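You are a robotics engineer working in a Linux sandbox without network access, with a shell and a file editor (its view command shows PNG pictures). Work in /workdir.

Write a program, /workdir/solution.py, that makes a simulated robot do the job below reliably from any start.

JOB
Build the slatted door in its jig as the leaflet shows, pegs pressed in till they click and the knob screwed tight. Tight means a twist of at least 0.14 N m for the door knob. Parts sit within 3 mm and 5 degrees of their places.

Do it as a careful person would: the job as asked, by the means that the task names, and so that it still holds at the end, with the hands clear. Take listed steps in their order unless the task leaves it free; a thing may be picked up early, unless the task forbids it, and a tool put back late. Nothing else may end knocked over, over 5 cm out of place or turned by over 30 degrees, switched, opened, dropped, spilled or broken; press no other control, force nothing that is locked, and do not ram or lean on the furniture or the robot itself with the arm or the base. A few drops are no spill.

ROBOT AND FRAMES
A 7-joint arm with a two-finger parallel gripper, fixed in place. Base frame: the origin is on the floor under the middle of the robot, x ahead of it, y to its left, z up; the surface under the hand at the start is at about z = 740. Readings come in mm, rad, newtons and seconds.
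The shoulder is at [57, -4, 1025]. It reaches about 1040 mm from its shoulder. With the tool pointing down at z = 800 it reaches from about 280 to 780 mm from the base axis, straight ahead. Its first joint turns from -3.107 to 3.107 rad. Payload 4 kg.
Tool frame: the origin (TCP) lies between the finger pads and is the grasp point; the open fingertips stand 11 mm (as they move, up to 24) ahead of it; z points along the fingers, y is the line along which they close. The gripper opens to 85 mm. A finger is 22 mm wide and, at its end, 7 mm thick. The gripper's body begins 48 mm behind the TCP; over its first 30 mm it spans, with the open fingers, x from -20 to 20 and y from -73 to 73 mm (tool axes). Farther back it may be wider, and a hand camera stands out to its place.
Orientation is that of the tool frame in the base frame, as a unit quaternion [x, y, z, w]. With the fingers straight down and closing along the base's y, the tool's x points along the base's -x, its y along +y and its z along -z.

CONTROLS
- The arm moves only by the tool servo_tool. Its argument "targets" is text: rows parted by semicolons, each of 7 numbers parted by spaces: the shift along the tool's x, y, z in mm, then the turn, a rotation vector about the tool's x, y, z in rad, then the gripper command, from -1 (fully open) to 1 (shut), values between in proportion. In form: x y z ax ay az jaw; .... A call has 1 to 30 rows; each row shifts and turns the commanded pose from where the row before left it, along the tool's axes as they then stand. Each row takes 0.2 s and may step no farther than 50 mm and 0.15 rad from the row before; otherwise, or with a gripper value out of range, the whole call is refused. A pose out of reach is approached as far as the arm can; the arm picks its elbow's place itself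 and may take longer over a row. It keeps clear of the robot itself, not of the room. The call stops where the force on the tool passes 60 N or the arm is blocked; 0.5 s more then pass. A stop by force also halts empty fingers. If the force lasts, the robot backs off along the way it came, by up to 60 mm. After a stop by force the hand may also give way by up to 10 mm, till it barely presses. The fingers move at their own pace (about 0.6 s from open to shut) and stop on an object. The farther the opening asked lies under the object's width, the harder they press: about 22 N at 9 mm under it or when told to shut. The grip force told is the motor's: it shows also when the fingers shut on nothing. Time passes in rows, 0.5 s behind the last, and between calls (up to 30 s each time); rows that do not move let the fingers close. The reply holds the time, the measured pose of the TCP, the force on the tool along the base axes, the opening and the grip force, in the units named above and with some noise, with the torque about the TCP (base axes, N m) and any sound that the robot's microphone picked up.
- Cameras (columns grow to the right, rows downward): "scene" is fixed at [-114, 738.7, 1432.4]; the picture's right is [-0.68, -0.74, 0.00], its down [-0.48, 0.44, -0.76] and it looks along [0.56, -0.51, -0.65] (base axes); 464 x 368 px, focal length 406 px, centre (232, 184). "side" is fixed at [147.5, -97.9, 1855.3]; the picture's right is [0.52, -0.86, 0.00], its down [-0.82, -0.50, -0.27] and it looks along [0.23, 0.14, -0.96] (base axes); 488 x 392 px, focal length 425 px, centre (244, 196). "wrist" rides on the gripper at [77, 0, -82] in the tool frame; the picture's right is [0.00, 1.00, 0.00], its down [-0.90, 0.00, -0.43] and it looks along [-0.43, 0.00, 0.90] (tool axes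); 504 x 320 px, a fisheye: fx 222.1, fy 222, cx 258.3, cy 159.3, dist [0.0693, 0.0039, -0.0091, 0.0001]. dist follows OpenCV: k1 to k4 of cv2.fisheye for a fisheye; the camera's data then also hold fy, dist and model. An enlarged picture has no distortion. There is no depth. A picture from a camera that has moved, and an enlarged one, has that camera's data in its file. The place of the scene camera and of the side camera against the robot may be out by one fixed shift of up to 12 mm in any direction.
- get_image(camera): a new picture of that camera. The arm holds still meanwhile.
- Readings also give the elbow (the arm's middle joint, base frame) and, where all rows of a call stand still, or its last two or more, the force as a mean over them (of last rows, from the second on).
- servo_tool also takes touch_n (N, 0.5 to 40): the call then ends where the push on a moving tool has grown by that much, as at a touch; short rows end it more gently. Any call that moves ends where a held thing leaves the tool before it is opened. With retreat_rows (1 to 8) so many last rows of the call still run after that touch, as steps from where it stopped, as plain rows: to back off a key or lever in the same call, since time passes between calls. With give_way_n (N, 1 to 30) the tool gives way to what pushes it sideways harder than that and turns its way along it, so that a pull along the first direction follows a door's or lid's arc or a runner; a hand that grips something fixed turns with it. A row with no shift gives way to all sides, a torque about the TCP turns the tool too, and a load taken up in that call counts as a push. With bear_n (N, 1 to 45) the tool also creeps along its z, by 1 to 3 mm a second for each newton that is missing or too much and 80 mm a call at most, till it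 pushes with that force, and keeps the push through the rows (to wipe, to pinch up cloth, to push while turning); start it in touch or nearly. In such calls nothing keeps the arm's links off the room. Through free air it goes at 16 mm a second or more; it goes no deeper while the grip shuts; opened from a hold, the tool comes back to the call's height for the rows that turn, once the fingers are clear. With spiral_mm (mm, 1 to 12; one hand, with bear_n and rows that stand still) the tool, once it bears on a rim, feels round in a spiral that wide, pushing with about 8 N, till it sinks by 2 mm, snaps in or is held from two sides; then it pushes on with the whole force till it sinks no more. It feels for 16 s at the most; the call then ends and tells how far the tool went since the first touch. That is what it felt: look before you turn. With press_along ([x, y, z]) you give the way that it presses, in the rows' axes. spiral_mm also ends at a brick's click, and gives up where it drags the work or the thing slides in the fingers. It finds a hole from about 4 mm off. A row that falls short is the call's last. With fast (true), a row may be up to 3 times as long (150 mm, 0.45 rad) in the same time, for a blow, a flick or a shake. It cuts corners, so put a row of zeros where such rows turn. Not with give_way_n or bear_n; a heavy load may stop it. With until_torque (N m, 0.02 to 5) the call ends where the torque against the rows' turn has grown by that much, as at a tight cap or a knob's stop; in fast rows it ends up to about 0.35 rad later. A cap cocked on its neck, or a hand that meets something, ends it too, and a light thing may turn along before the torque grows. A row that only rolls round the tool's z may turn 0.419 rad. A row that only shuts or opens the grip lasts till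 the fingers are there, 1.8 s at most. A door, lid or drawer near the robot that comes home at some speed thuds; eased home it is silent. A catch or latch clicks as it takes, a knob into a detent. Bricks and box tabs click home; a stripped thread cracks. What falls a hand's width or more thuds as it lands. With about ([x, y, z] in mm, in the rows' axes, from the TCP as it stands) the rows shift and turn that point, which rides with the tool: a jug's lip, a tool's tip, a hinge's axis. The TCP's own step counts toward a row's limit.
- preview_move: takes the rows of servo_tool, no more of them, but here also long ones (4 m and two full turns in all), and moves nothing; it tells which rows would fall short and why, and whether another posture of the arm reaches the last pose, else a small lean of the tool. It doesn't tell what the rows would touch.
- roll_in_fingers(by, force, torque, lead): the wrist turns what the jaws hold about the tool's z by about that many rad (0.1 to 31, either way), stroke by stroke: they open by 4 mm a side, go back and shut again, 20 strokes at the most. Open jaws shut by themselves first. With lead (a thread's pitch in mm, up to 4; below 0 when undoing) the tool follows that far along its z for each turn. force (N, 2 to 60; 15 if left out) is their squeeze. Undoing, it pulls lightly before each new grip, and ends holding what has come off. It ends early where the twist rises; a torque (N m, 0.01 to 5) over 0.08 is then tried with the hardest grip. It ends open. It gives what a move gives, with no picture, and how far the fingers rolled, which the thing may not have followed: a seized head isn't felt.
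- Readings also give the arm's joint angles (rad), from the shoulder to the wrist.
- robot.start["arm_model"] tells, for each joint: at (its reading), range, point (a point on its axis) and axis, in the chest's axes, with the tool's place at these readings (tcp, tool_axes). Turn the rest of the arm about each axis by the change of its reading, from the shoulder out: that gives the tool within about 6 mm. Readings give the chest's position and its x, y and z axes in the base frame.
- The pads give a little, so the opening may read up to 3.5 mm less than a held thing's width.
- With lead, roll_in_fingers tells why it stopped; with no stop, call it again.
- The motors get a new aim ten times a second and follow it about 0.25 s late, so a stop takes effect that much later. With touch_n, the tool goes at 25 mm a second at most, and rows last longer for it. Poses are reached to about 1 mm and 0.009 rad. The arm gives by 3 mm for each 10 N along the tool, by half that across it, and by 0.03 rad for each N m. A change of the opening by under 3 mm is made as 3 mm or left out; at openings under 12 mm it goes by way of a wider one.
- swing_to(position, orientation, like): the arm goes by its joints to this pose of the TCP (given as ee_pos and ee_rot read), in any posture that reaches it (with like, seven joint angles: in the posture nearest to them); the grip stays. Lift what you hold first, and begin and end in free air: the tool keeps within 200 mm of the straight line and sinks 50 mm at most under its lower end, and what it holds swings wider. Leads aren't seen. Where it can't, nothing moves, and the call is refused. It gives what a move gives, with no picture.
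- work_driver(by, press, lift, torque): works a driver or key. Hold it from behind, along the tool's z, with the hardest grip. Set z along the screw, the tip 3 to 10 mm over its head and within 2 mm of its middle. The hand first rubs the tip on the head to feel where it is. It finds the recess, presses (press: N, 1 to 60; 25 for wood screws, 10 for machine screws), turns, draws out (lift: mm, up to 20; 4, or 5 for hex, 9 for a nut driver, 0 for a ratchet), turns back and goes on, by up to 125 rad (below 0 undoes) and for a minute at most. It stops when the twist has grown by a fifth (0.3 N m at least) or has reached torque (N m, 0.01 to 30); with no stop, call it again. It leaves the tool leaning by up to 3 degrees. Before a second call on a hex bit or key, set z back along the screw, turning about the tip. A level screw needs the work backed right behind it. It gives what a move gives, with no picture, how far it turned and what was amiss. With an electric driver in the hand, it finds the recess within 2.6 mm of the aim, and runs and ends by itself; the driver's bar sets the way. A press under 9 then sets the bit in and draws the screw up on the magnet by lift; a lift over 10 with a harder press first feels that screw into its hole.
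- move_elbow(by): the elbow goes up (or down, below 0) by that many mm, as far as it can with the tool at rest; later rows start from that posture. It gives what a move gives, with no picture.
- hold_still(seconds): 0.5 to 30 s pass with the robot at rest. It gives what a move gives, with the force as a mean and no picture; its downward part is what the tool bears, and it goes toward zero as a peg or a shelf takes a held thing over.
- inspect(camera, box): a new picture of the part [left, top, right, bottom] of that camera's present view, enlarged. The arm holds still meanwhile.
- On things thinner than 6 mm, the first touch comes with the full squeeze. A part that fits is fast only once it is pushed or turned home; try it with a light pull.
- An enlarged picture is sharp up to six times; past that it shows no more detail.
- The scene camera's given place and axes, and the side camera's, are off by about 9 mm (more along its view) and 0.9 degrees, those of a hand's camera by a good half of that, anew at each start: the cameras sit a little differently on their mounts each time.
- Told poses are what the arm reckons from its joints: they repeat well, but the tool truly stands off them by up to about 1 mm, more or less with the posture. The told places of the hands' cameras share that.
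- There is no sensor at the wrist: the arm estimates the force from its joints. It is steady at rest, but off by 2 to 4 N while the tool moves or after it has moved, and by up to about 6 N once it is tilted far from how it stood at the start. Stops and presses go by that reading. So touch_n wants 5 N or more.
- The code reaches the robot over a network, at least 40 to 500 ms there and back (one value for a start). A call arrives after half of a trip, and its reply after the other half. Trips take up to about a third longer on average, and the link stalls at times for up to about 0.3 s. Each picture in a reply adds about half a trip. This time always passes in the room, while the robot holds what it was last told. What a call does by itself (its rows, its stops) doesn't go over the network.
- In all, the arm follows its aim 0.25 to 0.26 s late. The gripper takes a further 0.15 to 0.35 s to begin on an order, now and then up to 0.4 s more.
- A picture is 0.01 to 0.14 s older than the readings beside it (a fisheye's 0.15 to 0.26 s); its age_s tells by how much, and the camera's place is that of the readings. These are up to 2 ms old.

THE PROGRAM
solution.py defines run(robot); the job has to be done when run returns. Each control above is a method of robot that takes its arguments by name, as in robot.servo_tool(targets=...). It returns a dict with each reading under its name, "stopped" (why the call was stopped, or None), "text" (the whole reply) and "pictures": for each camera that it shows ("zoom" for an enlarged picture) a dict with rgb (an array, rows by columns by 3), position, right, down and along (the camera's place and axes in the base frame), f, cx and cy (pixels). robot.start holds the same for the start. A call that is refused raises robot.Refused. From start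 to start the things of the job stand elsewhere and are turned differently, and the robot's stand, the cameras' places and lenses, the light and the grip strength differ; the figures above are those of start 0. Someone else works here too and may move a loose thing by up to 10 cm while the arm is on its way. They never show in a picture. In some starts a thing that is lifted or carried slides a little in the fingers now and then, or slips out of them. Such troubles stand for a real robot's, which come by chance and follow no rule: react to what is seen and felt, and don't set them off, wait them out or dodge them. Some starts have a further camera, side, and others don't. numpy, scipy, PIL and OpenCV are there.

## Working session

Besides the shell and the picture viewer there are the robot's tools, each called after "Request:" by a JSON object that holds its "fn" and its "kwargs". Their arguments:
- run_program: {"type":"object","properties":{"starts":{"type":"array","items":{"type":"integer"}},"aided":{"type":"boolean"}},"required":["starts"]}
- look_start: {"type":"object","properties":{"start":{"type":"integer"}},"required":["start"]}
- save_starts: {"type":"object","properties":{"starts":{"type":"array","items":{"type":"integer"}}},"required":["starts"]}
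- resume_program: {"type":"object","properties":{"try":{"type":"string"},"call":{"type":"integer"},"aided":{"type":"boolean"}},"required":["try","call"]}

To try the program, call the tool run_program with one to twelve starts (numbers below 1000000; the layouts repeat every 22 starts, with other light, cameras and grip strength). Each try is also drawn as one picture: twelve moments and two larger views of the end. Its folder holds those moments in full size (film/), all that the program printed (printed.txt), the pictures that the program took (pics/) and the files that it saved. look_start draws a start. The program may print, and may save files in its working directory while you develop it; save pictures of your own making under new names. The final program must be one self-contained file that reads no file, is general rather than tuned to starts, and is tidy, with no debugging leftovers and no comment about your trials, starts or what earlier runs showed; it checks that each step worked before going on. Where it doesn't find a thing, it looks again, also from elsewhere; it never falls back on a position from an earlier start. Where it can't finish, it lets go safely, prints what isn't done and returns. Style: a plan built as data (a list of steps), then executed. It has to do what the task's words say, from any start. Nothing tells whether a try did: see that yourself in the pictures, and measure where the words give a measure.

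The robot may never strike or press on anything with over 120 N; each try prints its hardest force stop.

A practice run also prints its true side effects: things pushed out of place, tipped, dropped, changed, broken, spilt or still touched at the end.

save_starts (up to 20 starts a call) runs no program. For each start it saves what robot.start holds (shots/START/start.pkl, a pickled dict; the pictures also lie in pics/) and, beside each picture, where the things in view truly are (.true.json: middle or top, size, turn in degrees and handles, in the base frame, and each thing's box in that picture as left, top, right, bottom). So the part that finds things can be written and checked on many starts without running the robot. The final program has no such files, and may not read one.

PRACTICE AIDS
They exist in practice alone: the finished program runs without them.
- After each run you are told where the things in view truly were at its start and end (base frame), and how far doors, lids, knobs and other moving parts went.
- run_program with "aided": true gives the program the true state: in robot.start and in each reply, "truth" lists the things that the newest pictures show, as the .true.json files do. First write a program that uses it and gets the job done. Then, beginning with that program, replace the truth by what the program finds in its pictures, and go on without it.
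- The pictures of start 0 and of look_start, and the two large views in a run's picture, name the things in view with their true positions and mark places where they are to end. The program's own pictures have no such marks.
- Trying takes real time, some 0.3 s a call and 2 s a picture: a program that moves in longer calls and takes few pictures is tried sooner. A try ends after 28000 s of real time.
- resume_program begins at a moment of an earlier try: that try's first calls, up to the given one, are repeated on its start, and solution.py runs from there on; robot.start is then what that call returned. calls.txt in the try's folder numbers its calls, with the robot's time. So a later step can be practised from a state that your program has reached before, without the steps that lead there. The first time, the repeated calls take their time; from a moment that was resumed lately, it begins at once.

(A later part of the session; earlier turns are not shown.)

View /workdir/v/m.png

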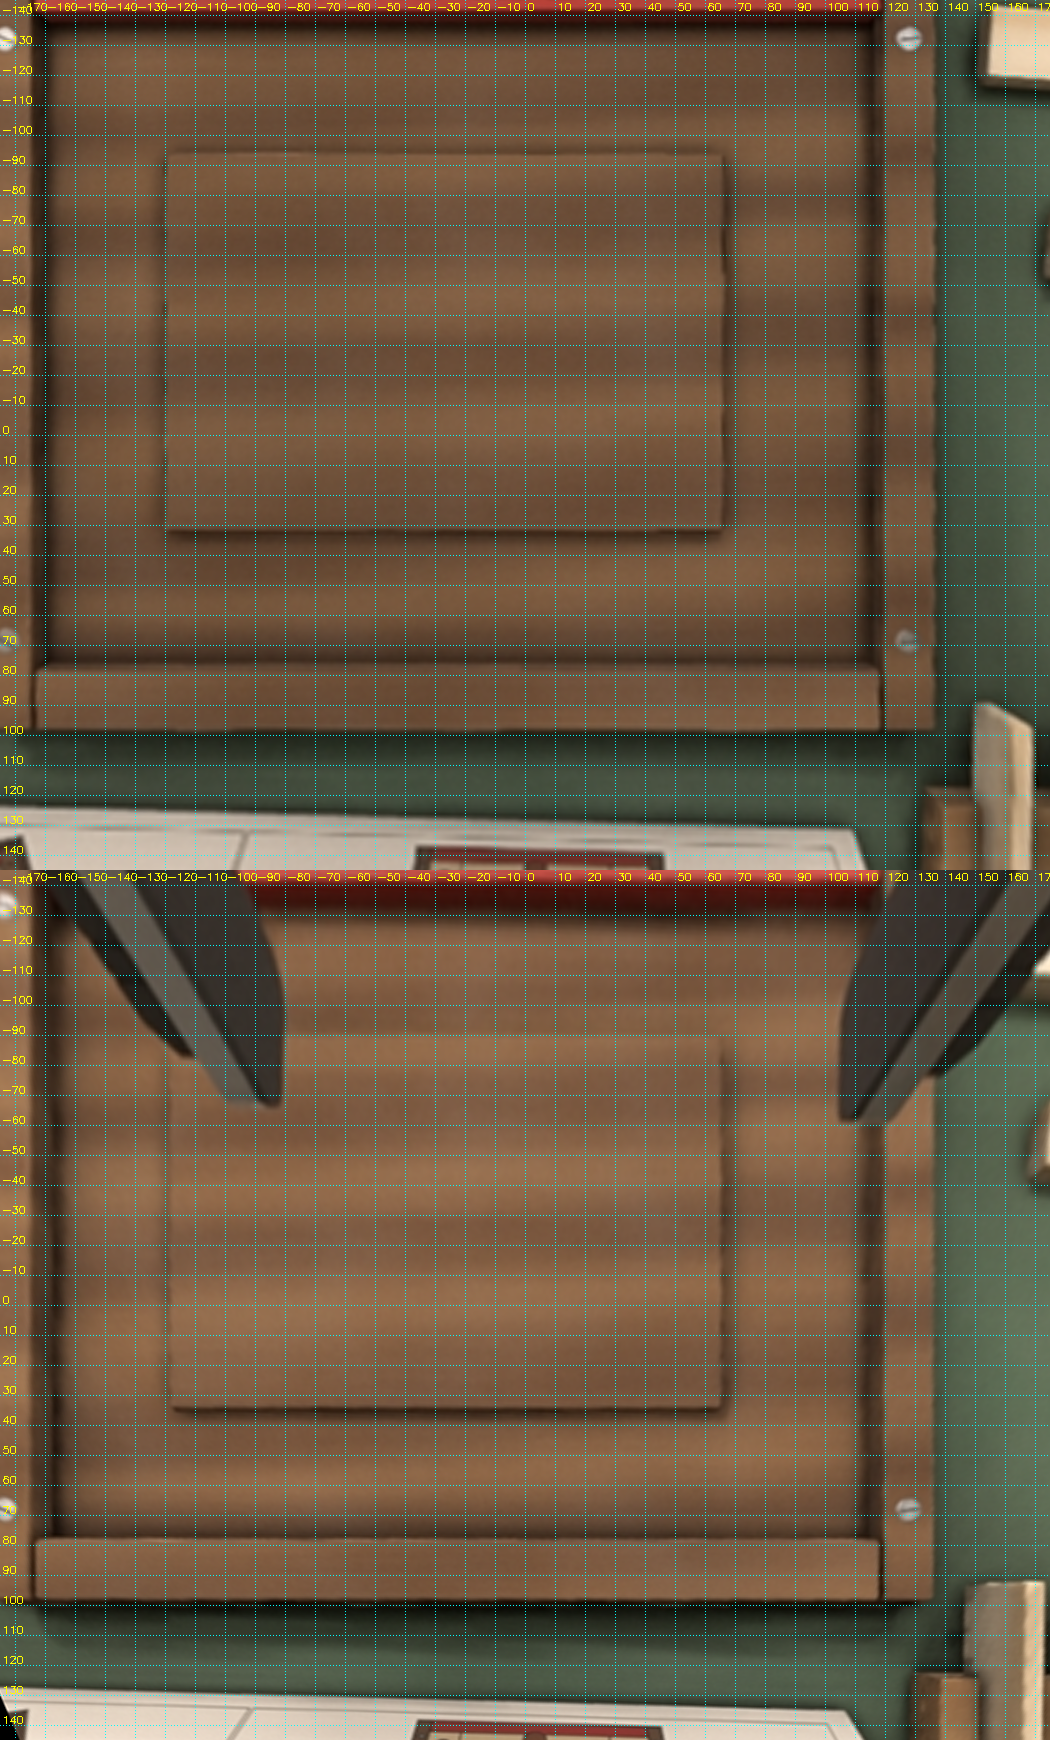

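```bash
cd /workdir && ls -la . dev dev/src runs && cat dev/x_base.py && cat dev/ortho.py && cat dev/cal0.py && cat dev/m.py dev/mont.py
```

```text
.:
total 40
drwxr-xr-x  8 agent agent 4096 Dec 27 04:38 .
drwxr-xr-x 22 root  root  4096 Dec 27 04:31 ..
drwxr-xr-x  3 agent agent 4096 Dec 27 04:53 dev
drwxr-xr-x  2 agent agent 4096 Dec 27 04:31 pics
drwxr-xr-x 10 agent agent 4096 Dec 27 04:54 runs
drwxr-xr-x 22 agent agent 4096 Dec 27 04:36 shots
-rw-r--r--  1 agent agent 5366 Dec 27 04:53 solution.py
drwxr-xr-x  3 agent agent 4096 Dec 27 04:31 start0
drwxr-xr-x  2 agent agent 4096 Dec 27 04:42 v

dev:
total 56
drwxr-xr-x 3 agent agent 4096 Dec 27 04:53 .
drwxr-xr-x 8 agent agent 4096 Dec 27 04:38 ..
-rw-r--r-- 1 agent agent  176 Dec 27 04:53 cal0.npy
-rw-r--r-- 1 agent agent 2072 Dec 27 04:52 cal0.py
-rw-r--r-- 1 agent agent 2181 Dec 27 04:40 lib0.py
-rw-r--r-- 1 agent agent  555 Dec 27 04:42 m.py
-rw-r--r-- 1 agent agent  902 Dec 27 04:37 mont.py
-rw-r--r-- 1 agent agent  898 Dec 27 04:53 ortho.py
drwxr-xr-x 2 agent agent 4096 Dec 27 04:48 src
-rw-r--r-- 1 agent agent 1013 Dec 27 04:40 t1.py
-rw-r--r-- 1 agent agent 1049 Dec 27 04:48 t2.py
-rw-r--r-- 1 agent agent 1235 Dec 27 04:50 t3.py
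-rw-r--r-- 1 agent agent 2078 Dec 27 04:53 t4.py
-rw-r--r-- 1 agent agent 3288 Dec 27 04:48 x_base.py

dev/src:
total 8
drwxr-xr-x 2 agent agent 4096 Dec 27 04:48 .
drwxr-xr-x 3 agent agent 4096 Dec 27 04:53 ..

runs:
total 40
drwxr-xr-x 10 agent agent 4096 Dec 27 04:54 .
drwxr-xr-x  8 agent agent 4096 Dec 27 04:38 ..
drwxr-xr-x  3 agent agent 4096 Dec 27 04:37 002_start1
drwxr-xr-x  4 agent agent 4096 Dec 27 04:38 003_start0
drwxr-xr-x  4 agent agent 4096 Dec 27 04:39 004_start0
drwxr-xr-x  4 agent agent 4096 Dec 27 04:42 005_start0
drwxr-xr-x  4 agent agent 4096 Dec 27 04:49 006_start0
drwxr-xr-x  4 agent agent 4096 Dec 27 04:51 007_start0
drwxr-xr-x  4 agent agent 4096 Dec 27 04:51 007_start1
drwxr-xr-x  4 agent agent 4096 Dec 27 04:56 008_start0
import numpy as np, cv2, pickle, time
from scipy.spatial.transform import Rotation
np.set_printoptions(precision=2,suppress=True,linewidth=200)
def rot(v): return Rotation.from_rotvec(v).as_matrix()
def rotvec(m): return Rotation.from_matrix(m).as_rotvec()
def rz(a): return rot([0,0,a])
def frame(p=(0,0,0),r=np.eye(3)):
    t=np.eye(4);t[:3,:3]=r;t[:3,3]=p;return t
DOWN=np.diag([-1.,1,-1])
SH=np.array([60.,0,1025])
def stance(T,near=np.pi):
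    p=T[:3,3]-SH;az=np.arctan2(p[1],p[0]);R=rz(-az)@T[:3,:3]
    ax=np.cross([0,0,-1],R[:,2]);n=np.linalg.norm(ax)
    lean=ax/max(n,1e-9)*np.arctan2(n,-R[2,2])
    M=rot(-lean)@R@DOWN
    spin=np.arctan2(M[1,0],M[0,0]);spin=near+(spin-near+np.pi)%(2*np.pi)-np.pi
    return np.array([np.hypot(p[0],p[1]),az,T[2,3],lean[0],lean[1],spin])
def unstance(s):
    r,az,z,a,b,spin=s
    return frame([SH[0]+r*np.cos(az),r*np.sin(az),z],rz(az)@rot([a,b,0])@rz(spin)@DOWN)
def posture(T):
    w=T[:3,3]-309.5*T[:3,2]-SH;d=np.linalg.norm(w);a,b=420.8,314.4
    q1=np.arctan2(w[1],w[0]);q4=np.arccos(np.clip((d*d-a*a-b*b)/(2*a*b),-1,1))
    q2=np.arctan2(np.hypot(w[0],w[1]),w[2])-np.arctan2(b*np.sin(q4),a+b*np.cos(q4))
    M=rot([0,-q2-q4,0])@rz(-q1)@T[:3,:3]@rz(np.pi)
    e=Rotation.from_matrix(M).as_euler('ZYZ')
    return np.array([q1,q2,0,q4,-e[0],e[1],-e[2]])
class Arm:
    def __init__(s,robot):
        s.r=robot;s.take(robot.start);s.jaw=-1;s.pics=[]
    def take(s,r):
        s.s=r;s.T=frame(r['ee_pos'],Rotation.from_quat(r['ee_rot']).as_matrix());s.q=np.array(r['joint angles']);return r
    def send(s,path,jaw=None,**kw):
        if jaw is not None:s.jaw=jaw
        rows=[];a=s.T
        for b in path:
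            d=np.linalg.inv(a)@b;a=b
            rows.append(' '.join('%.4f'%v for v in [*d[:3,3],*rotvec(d[:3,:3]),s.jaw]))
        for i in range(0,len(rows),30):
            s.take(s.r.servo_tool(targets=';'.join(rows[i:i+30]),**kw))
        e=np.linalg.inv(s.T)@path[-1]
        print('t',s.s['t'],'n',len(path),'at',s.T[:3,3],'err',path[-1][:3,3]-s.T[:3,3],rotvec(e[:3,:3])*1000,'q',s.q,'dq',s.q-posture(s.T),'F',s.s['ft_force'],s.s['stopped'])
    def travel(s,T,**kw):
        a=stance(s.T,s.q[6]+np.pi);b=stance(T)
        for n in range(1,200):
            path=[unstance(a+(b-a)*i/n) for i in range(n+1)]
            d=[np.linalg.inv(u)@v for u,v in zip(path,path[1:])]
            if max(np.linalg.norm(x[:3,3]) for x in d)<48 and max(np.linalg.norm(rotvec(x[:3,:3])) for x in d)<.145:break
        s.send(path[1:],**kw)
    def swing(s,T):
        s.take(s.r.swing_to(position=T[:3,3].tolist(),orientation=Rotation.from_matrix(T[:3,:3]).as_quat().tolist(),like=posture(T).tolist()))
        print('swing',s.s['t'],s.T[:3,3],T[:3,3],s.q,posture(T))
    def shot(s,box=None,tag=''):
        t=time.time()
        p=s.r.inspect(camera='wrist',box=box)['pictures']['zoom'] if box else s.r.get_image(camera='wrist')['pictures']['wrist']
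        p=dict(p);p['T']=s.T;p['tag']=tag;p['grip']=s.s['grip_width'];p['q']=s.q
        R=np.array([p['right'],p['down'],p['along']]).T
        print('  pic',tag,(np.linalg.inv(s.T)@[*p['position'],1])[:3],rotvec(s.T[:3,:3].T@R)*1000,p['f'],p['cx'],p['cy'],p['age_s'],round(time.time()-t,1))
        s.pics.append(p);return p
    def save(s): pickle.dump(s.pics,open('pics.pkl','wb'))
import sys;sys.path.insert(0,'dev')
from cal0 import *
X=np.load('dev/cal0.npy')
def proj(p,W):
    C,R=cam(p,X);c=(W-C)@R
    return c[...,:2]/c[...,2:]*p['f']+[p['cx']-.5,p['cy']-.5]
def ortho(k,o,u,v,ur,vr,s=5,grid=10):
    p=P[k];o,u,v=map(np.array,(o,u,v))
    U,V=np.meshgrid(np.arange(ur[0],ur[1],1/s),np.arange(vr[0],vr[1],1/s))
    m=proj(p,o+U[...,None]*u+V[...,None]*v).astype(np.float32)
    im=cv2.remap(p['im'],m[...,0],m[...,1],cv2.INTER_CUBIC)
    for a in range(int(np.ceil(ur[0]/grid))*grid,ur[1],grid):
        x=int((a-ur[0])*s);im[::3,x]=(255,255,0);cv2.putText(im,str(a),(x+2,10),0,.35,(0,255,255))
    for a in range(int(np.ceil(vr[0]/grid))*grid,vr[1],grid):
        y=int((a-vr[0])*s);im[y,::3]=(255,255,0);cv2.putText(im,str(a),(2,y-2),0,.35,(0,255,255))
    return im
def ax(a): a=np.radians(a);return np.array([np.cos(a),np.sin(a),0]),np.array([-np.sin(a),np.cos(a),0])
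import glob,json,cv2,numpy as np,pickle
from scipy.spatial.transform import Rotation as Ro
from scipy.optimize import least_squares
np.set_printoptions(precision=3,suppress=True,linewidth=200)
def load(run):
    o={}
    for f in sorted(glob.glob(f'runs/{run}/pics/*zoom.png')):
        j=json.load(open(f[:-3]+'json'));j['im']=cv2.imread(f)
        j['R']=Ro.from_matrix(np.array([j['right'],j['down'],j['along']]).T).as_matrix();j['C']=np.array(j['position'])
        o[run[:3]+'/'+f.split('/')[-1][:3]]=j
    return o
def cam(p,x): return p['C']+p['R']@x[:3],p['R']@Ro.from_rotvec(x[3:6]/1000).as_matrix()
def rays(p,uv,x):
    C,R=cam(p,x);d=np.c_[(uv-[p['cx']-.5,p['cy']-.5])/p['f'],np.ones(len(uv))]@R.T
    return C,d/np.linalg.norm(d,axis=1)[:,None]
P={**load('005_start0'),**load('006_start0')}
if __name__=='__main__':
    K=[k for k,p in P.items() if p['f']<450]
    S=cv2.SIFT_create(contrastThreshold=.02)
    F={k:S.detectAndCompute(P[k]['im'],None) for k in K}
    M=[]
    def res(a,b,u,v,x):
        C,d=rays(P[a],u,x);D,e=rays(P[b],v,x);n=np.cross(d,e);s=np.linalg.norm(n,axis=1)
        gap=n@(D-C)/s;t=np.einsum('ij,ij->i',np.cross(D-C,e),n)/s**2;w=np.einsum('ij,ij->i',np.cross(D-C,d),n)/s**2
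        return gap,t,w
    for i,a in enumerate(K):
        for b in K[:i]:
            if np.linalg.norm(P[a]['C']-P[b]['C'])<50: continue
            m=[x for x,y in cv2.BFMatcher().knnMatch(F[a][1],F[b][1],k=2) if x.distance<.7*y.distance]
            if len(m)<6: continue
            u=np.array([F[a][0][x.queryIdx].pt for x in m])-.25;v=np.array([F[b][0][x.trainIdx].pt for x in m])-.25
            g,t,w=res(a,b,u,v,np.zeros(6));ok=(abs(g)<14)&(t>160)&(w>160)&(t<700)&(w<700)
            if ok.sum()>5:M.append((a,b,u[ok],v[ok]))
    print(len(M),sum(len(m[2]) for m in M))
    f=lambda x:np.concatenate([res(*m,x)[0]*min(1,(20/len(m[2]))**.5) for m in M])
    x=np.zeros(6)
    for sc in (3,1,.5):
        r=least_squares(f,x,loss='cauchy',f_scale=sc);x=r.x;print(x,np.median(abs(r.fun)),np.median(abs(f(np.zeros(6)))))
    np.save('dev/cal0.npy',x)
import cv2,glob,sys
sys.path.insert(0,'dev')
from mont import mont
# usage: m.py rundir i0 i1 ncol [scale]
f=sorted(glob.glob(sys.argv[1]+'/pics/*zoom.png'),key=lambda x:int(x.split('/')[-1].split('_')[0]))[int(sys.argv[2]):int(sys.argv[3])]
sc=float(sys.argv[5]) if len(sys.argv)>5 else 1
ims=[]
for x in f:
    i=cv2.imread(x)
    i=cv2.resize(i,None,fx=sc,fy=sc,interpolation=cv2.INTER_CUBIC if sc>1 else cv2.INTER_AREA)
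    cv2.putText(i,x.split('/')[-1][:-9],(5,20),0,.6,(0,255,255),2);ims.append(i)
cv2.imwrite('v/m.png',mont(ims,int(sys.argv[4])))
import pickle,numpy as np,cv2,sys
def mont(ims,n):
    h=max(i.shape[0] for i in ims);w=max(i.shape[1] for i in ims)
    r=(len(ims)+n-1)//n
    o=np.zeros((h*r,w*n,3),np.uint8)
    for k,i in enumerate(ims): o[k//n*h:k//n*h+i.shape[0],k%n*w:k%n*w+i.shape[1]]=i
    return o
if __name__=='__main__':
  for cam in ['scene','wrist','side']:
    ims=[]
    for s in range(20):
        d=pickle.load(open(f'shots/{s}/start.pkl','rb'))
        im=d['pictures'][cam]['rgb'][:,:,::-1].copy()
        cv2.putText(im,str(s),(5,20),0,.7,(0,255,255),2)
        ims.append(im)
        if cam=='scene': print(s,d['ee_pos'],d['ee_rot'],d['chest position'],d['chest axes'][0],d['pictures']['scene']['position'],d['pictures']['side']['position'],im.shape,d['pictures']['wrist']['rgb'].shape,d['pictures']['wrist']['f'])
    cv2.imwrite(f'v/{cam}_a.png',mont(ims[:12],4));cv2.imwrite(f'v/{cam}_b.png',mont(ims[12:],4))
```

View /workdir/start0/pics/000_scene.png

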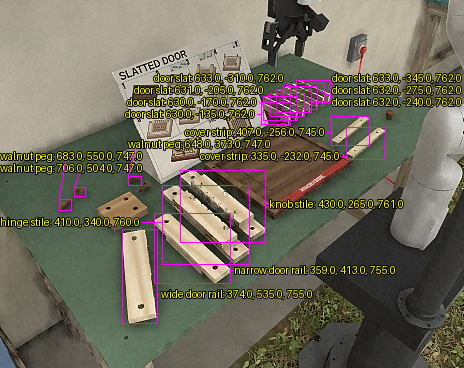

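View /workdir/start0/pics/000_side.png

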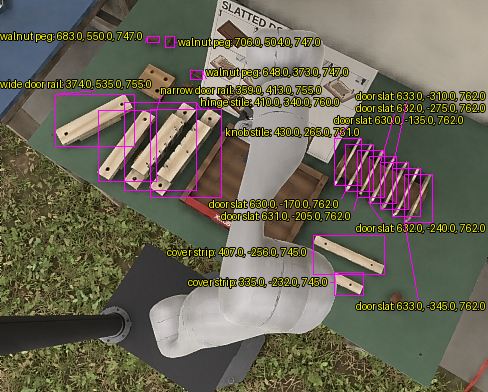

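```bash
cd /workdir && ls runs/006_start0/pics runs/008_start0/pics | head -100 && python3 dev/m.py runs/006_start0 0 12 4 0.9
```

```text
runs/006_start0/pics:
000_scene.json
000_scene.png
000_side.json
000_side.png
000_wrist.json
000_wrist.png
005_wrist.json
005_wrist.png
006_zoom.json
006_zoom.png
009_wrist.json
009_wrist.png
010_zoom.json
010_zoom.png
012_wrist.json
012_wrist.png
013_zoom.json
013_zoom.png
016_wrist.json
016_wrist.png
017_zoom.json
017_zoom.png
019_wrist.json
019_wrist.png
020_zoom.json
020_zoom.png
026_zoom.json
026_zoom.png
031_zoom.json
031_zoom.png
036_zoom.json
036_zoom.png
041_zoom.json
041_zoom.png
046_zoom.json
046_zoom.png
050_zoom.json
050_zoom.png
068_zoom.json
068_zoom.png
070_zoom.json
070_zoom.png
072_zoom.json
072_zoom.png
074_zoom.json
074_zoom.png
077_zoom.json
077_zoom.png
079_zoom.json
079_zoom.png
081_zoom.json
081_zoom.png

runs/008_start0/pics:
000_scene.json
000_scene.png
000_side.json
000_side.png
000_wrist.json
000_wrist.png
010_zoom.json
010_zoom.png
016_zoom.json
016_zoom.png
022_zoom.json
022_zoom.png
028_zoom.json
028_zoom.png
034_zoom.json
034_zoom.png
035_zoom.json
035_zoom.png
041_zoom.json
041_zoom.png
042_zoom.json
042_zoom.png
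048_zoom.json
048_zoom.png
049_zoom.json
049_zoom.png
050_zoom.json
050_zoom.png
056_zoom.json
056_zoom.png
057_zoom.json
057_zoom.png
063_zoom.json
063_zoom.png
064_zoom.json
064_zoom.png
070_zoom.json
070_zoom.png
071_zoom.json
071_zoom.png
072_zoom.json
072_zoom.png
078_zoom.json
078_zoom.png
084_zoom.json
```

View /workdir/v/m.png

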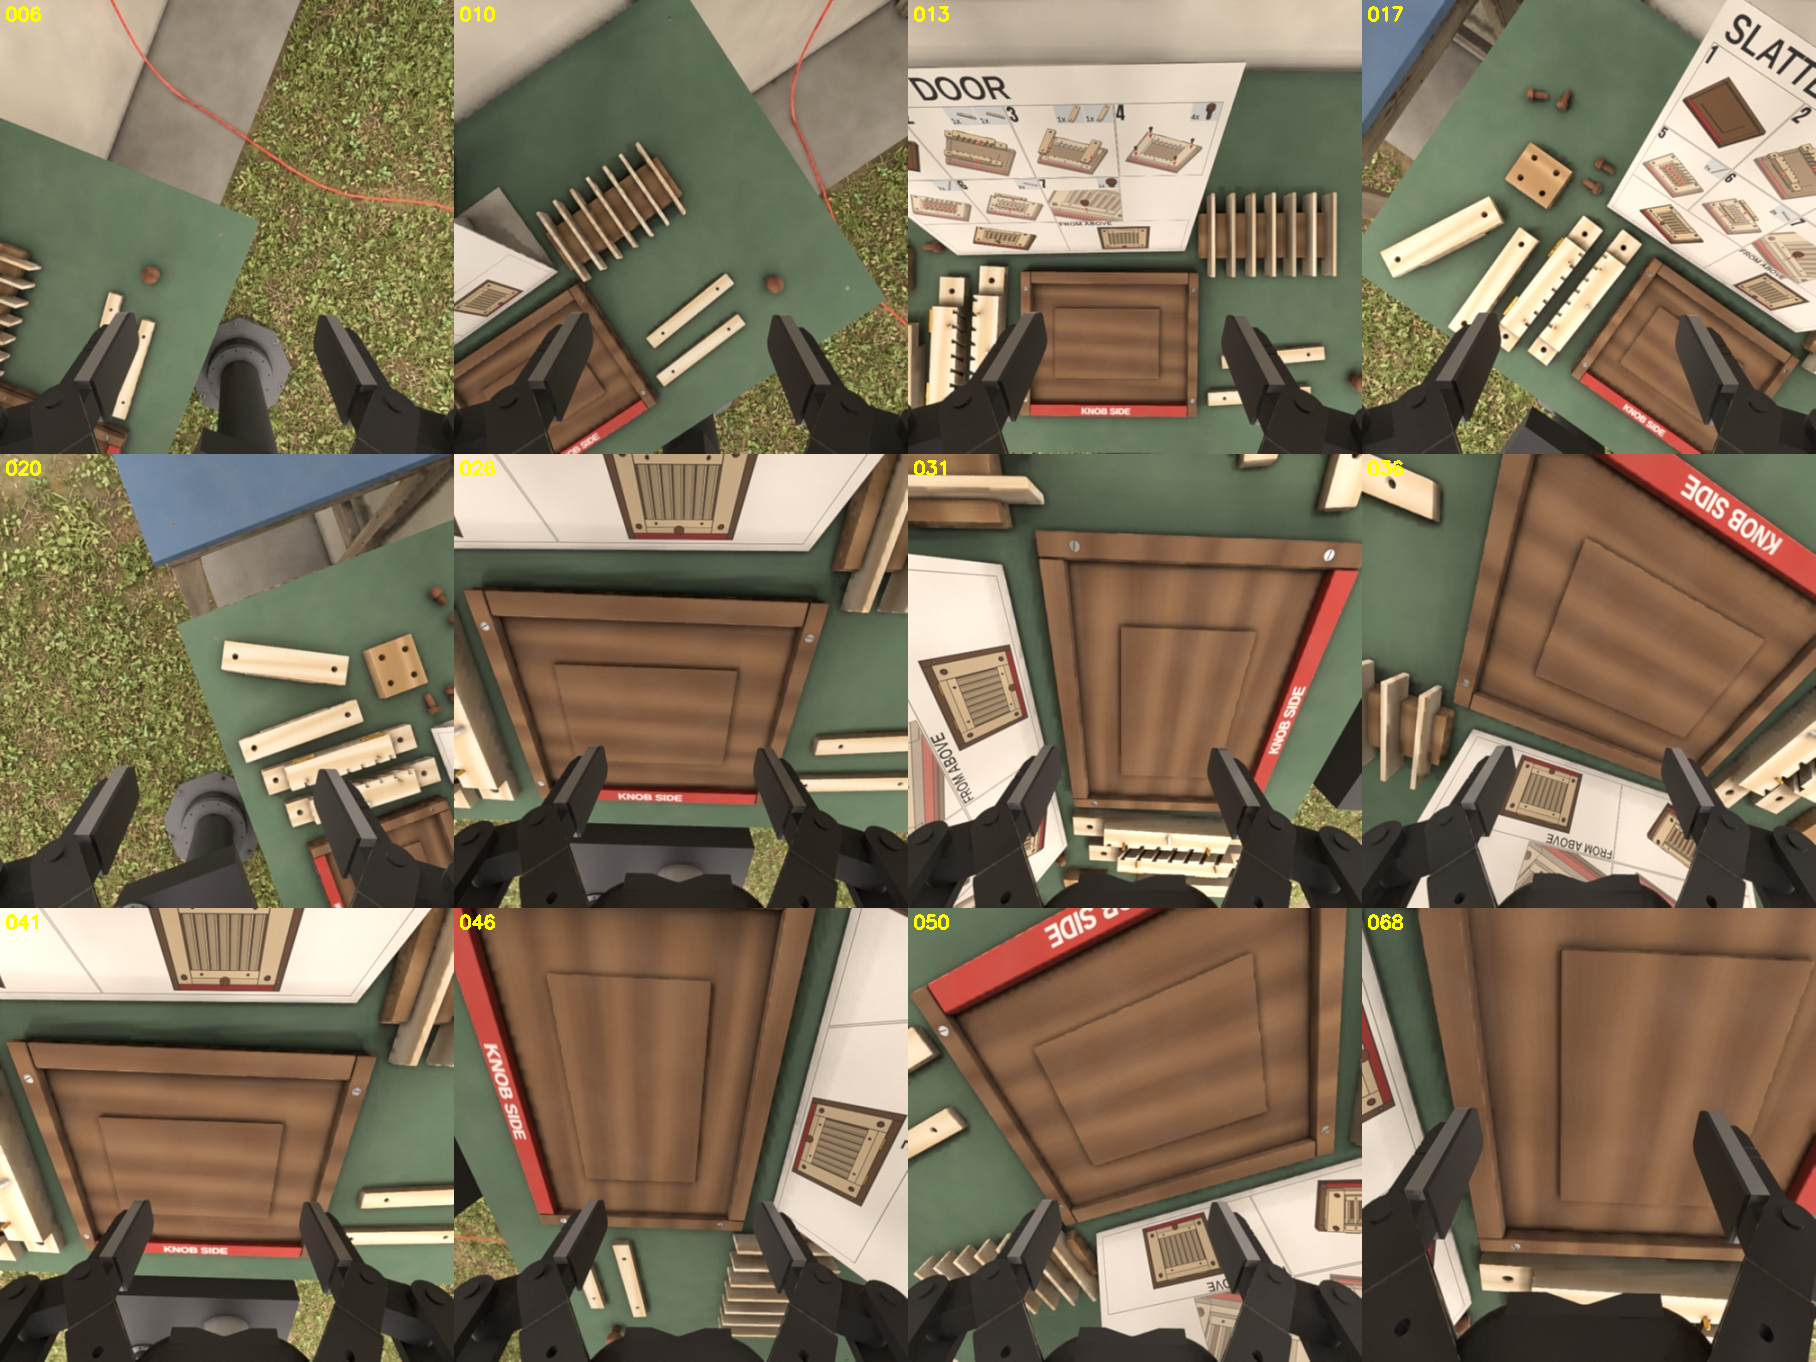

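View /workdir/v/side_a.png

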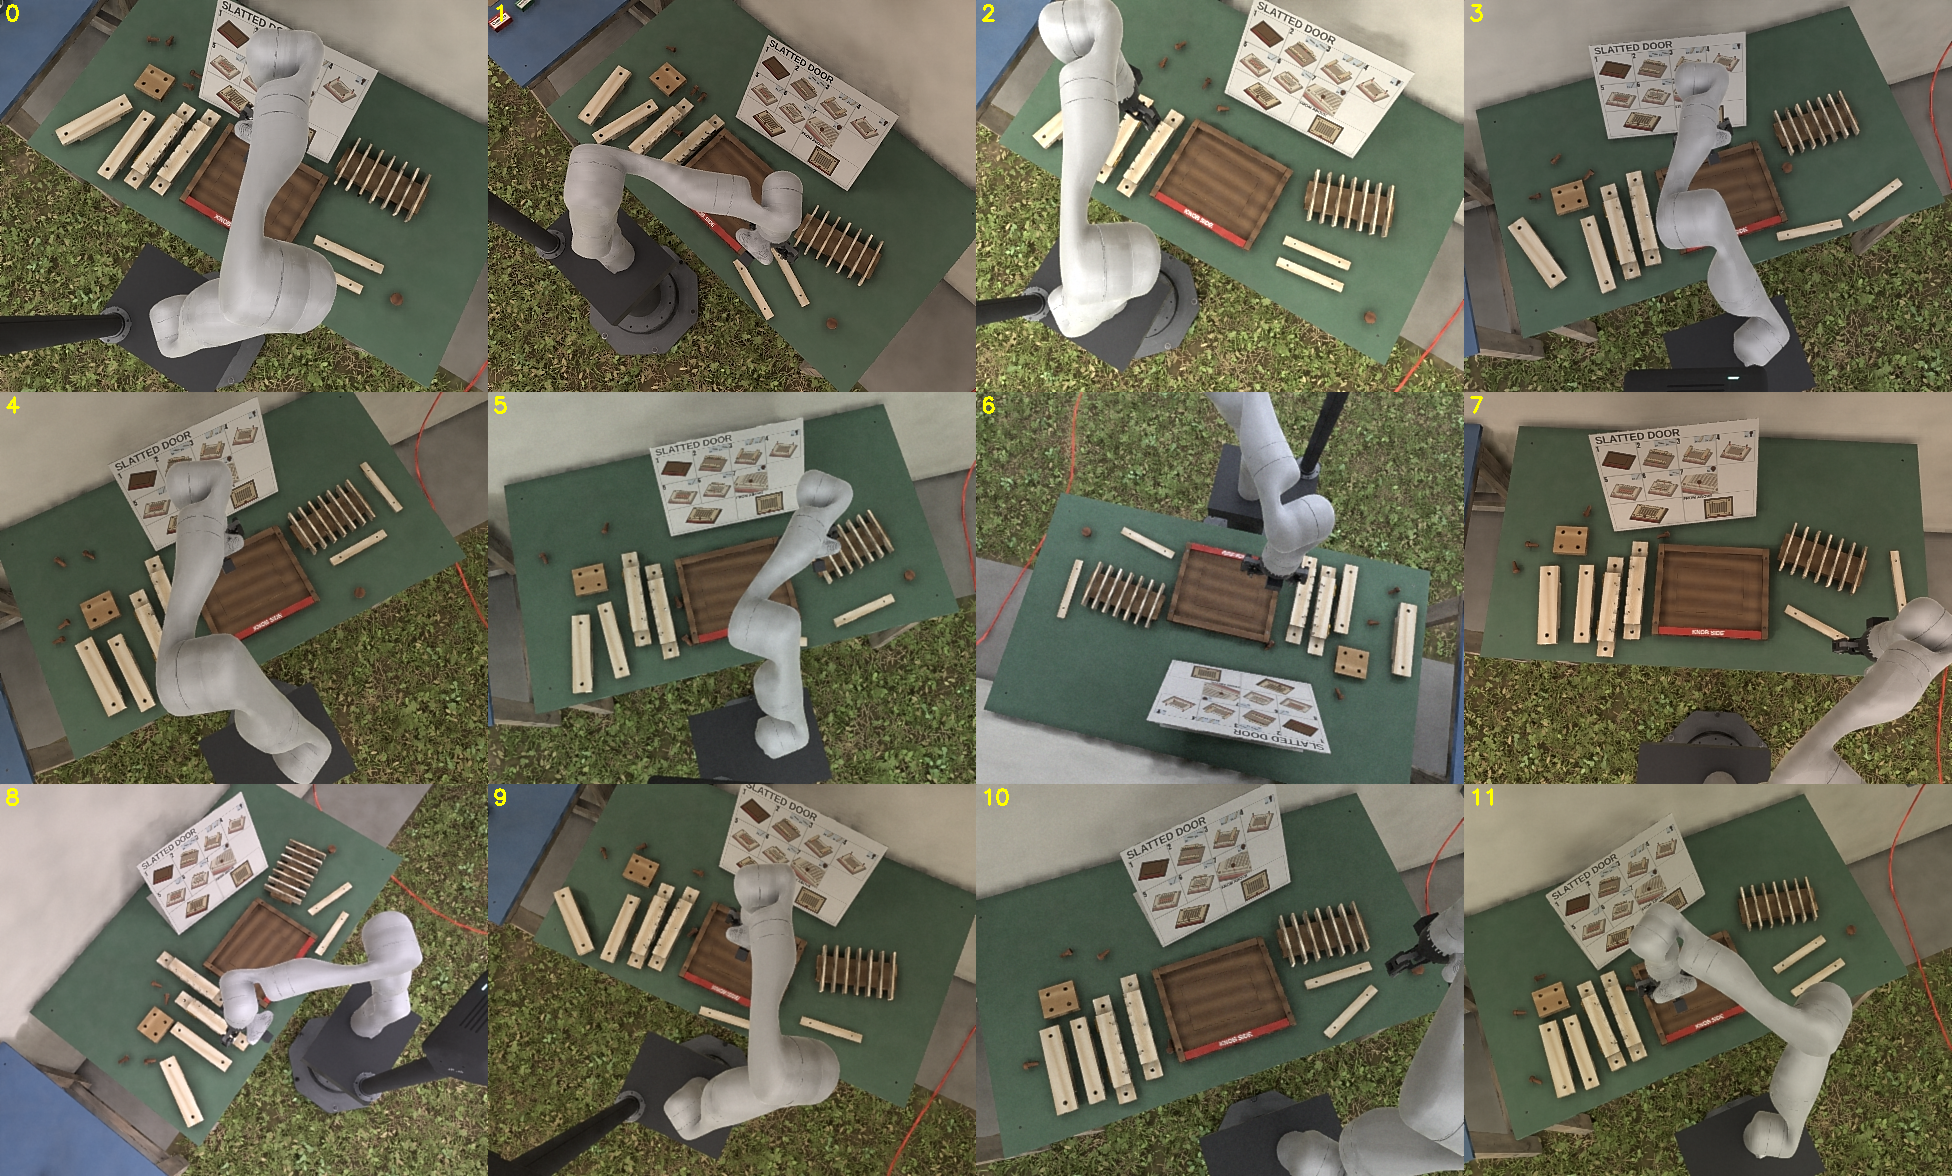

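View /workdir/v/side_b.png

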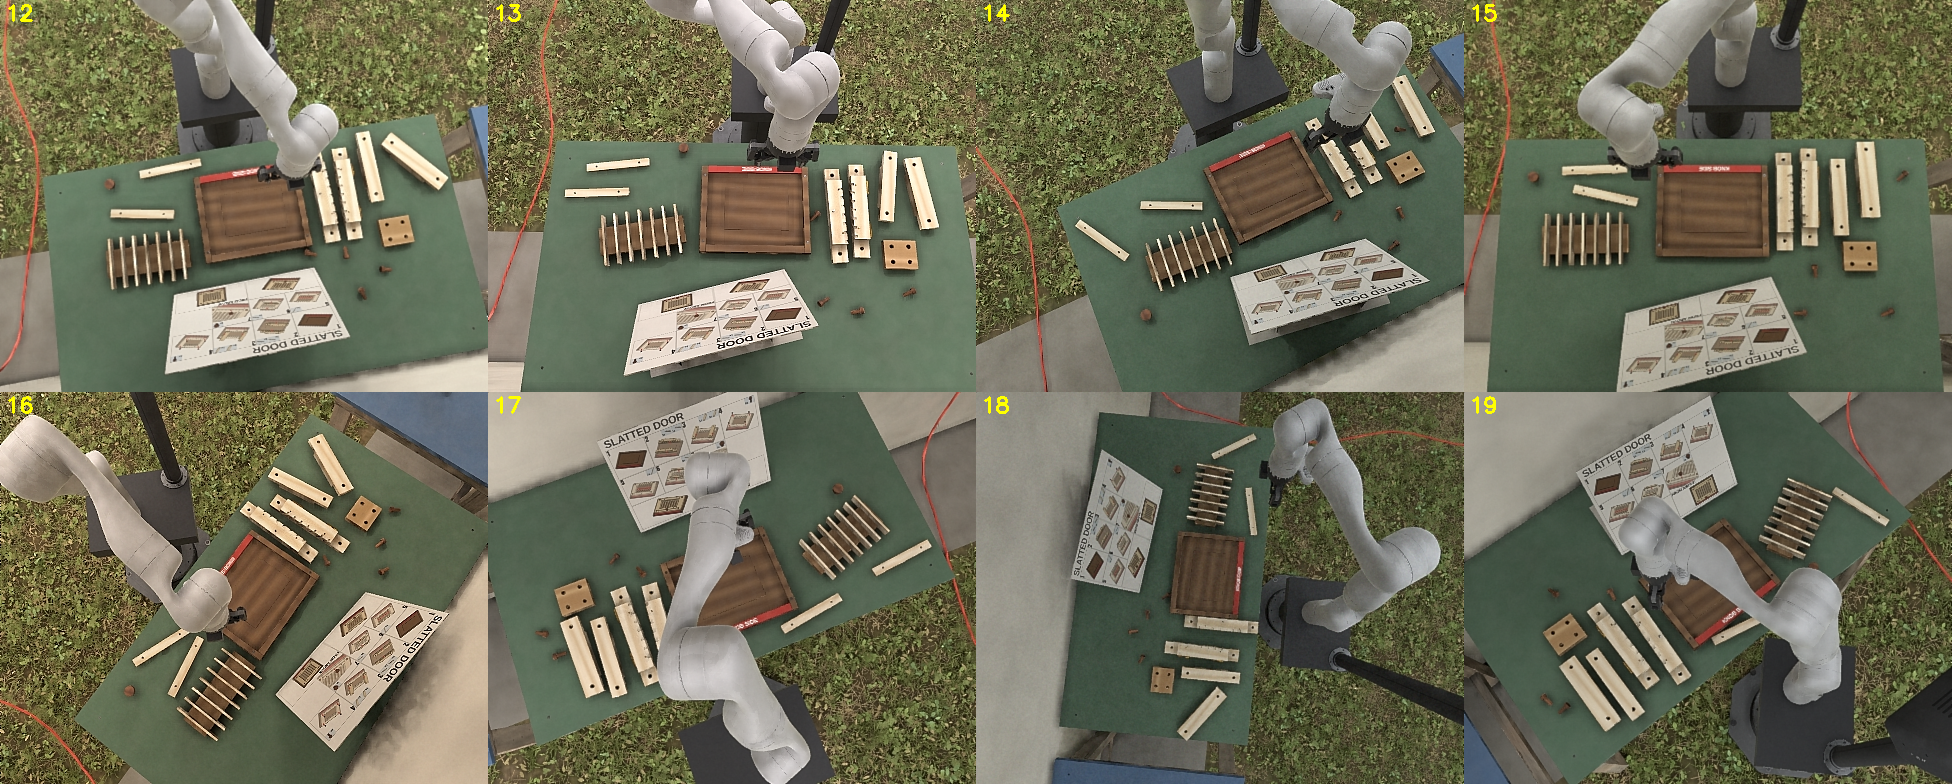

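```bash
cd /workdir && python3 dev/m.py runs/008_start0 0 12 4 0.9 && cp v/m.png v/m1.png && python3 dev/m.py runs/008_start0 12 24 4 0.9
```

```text
(no output)
```

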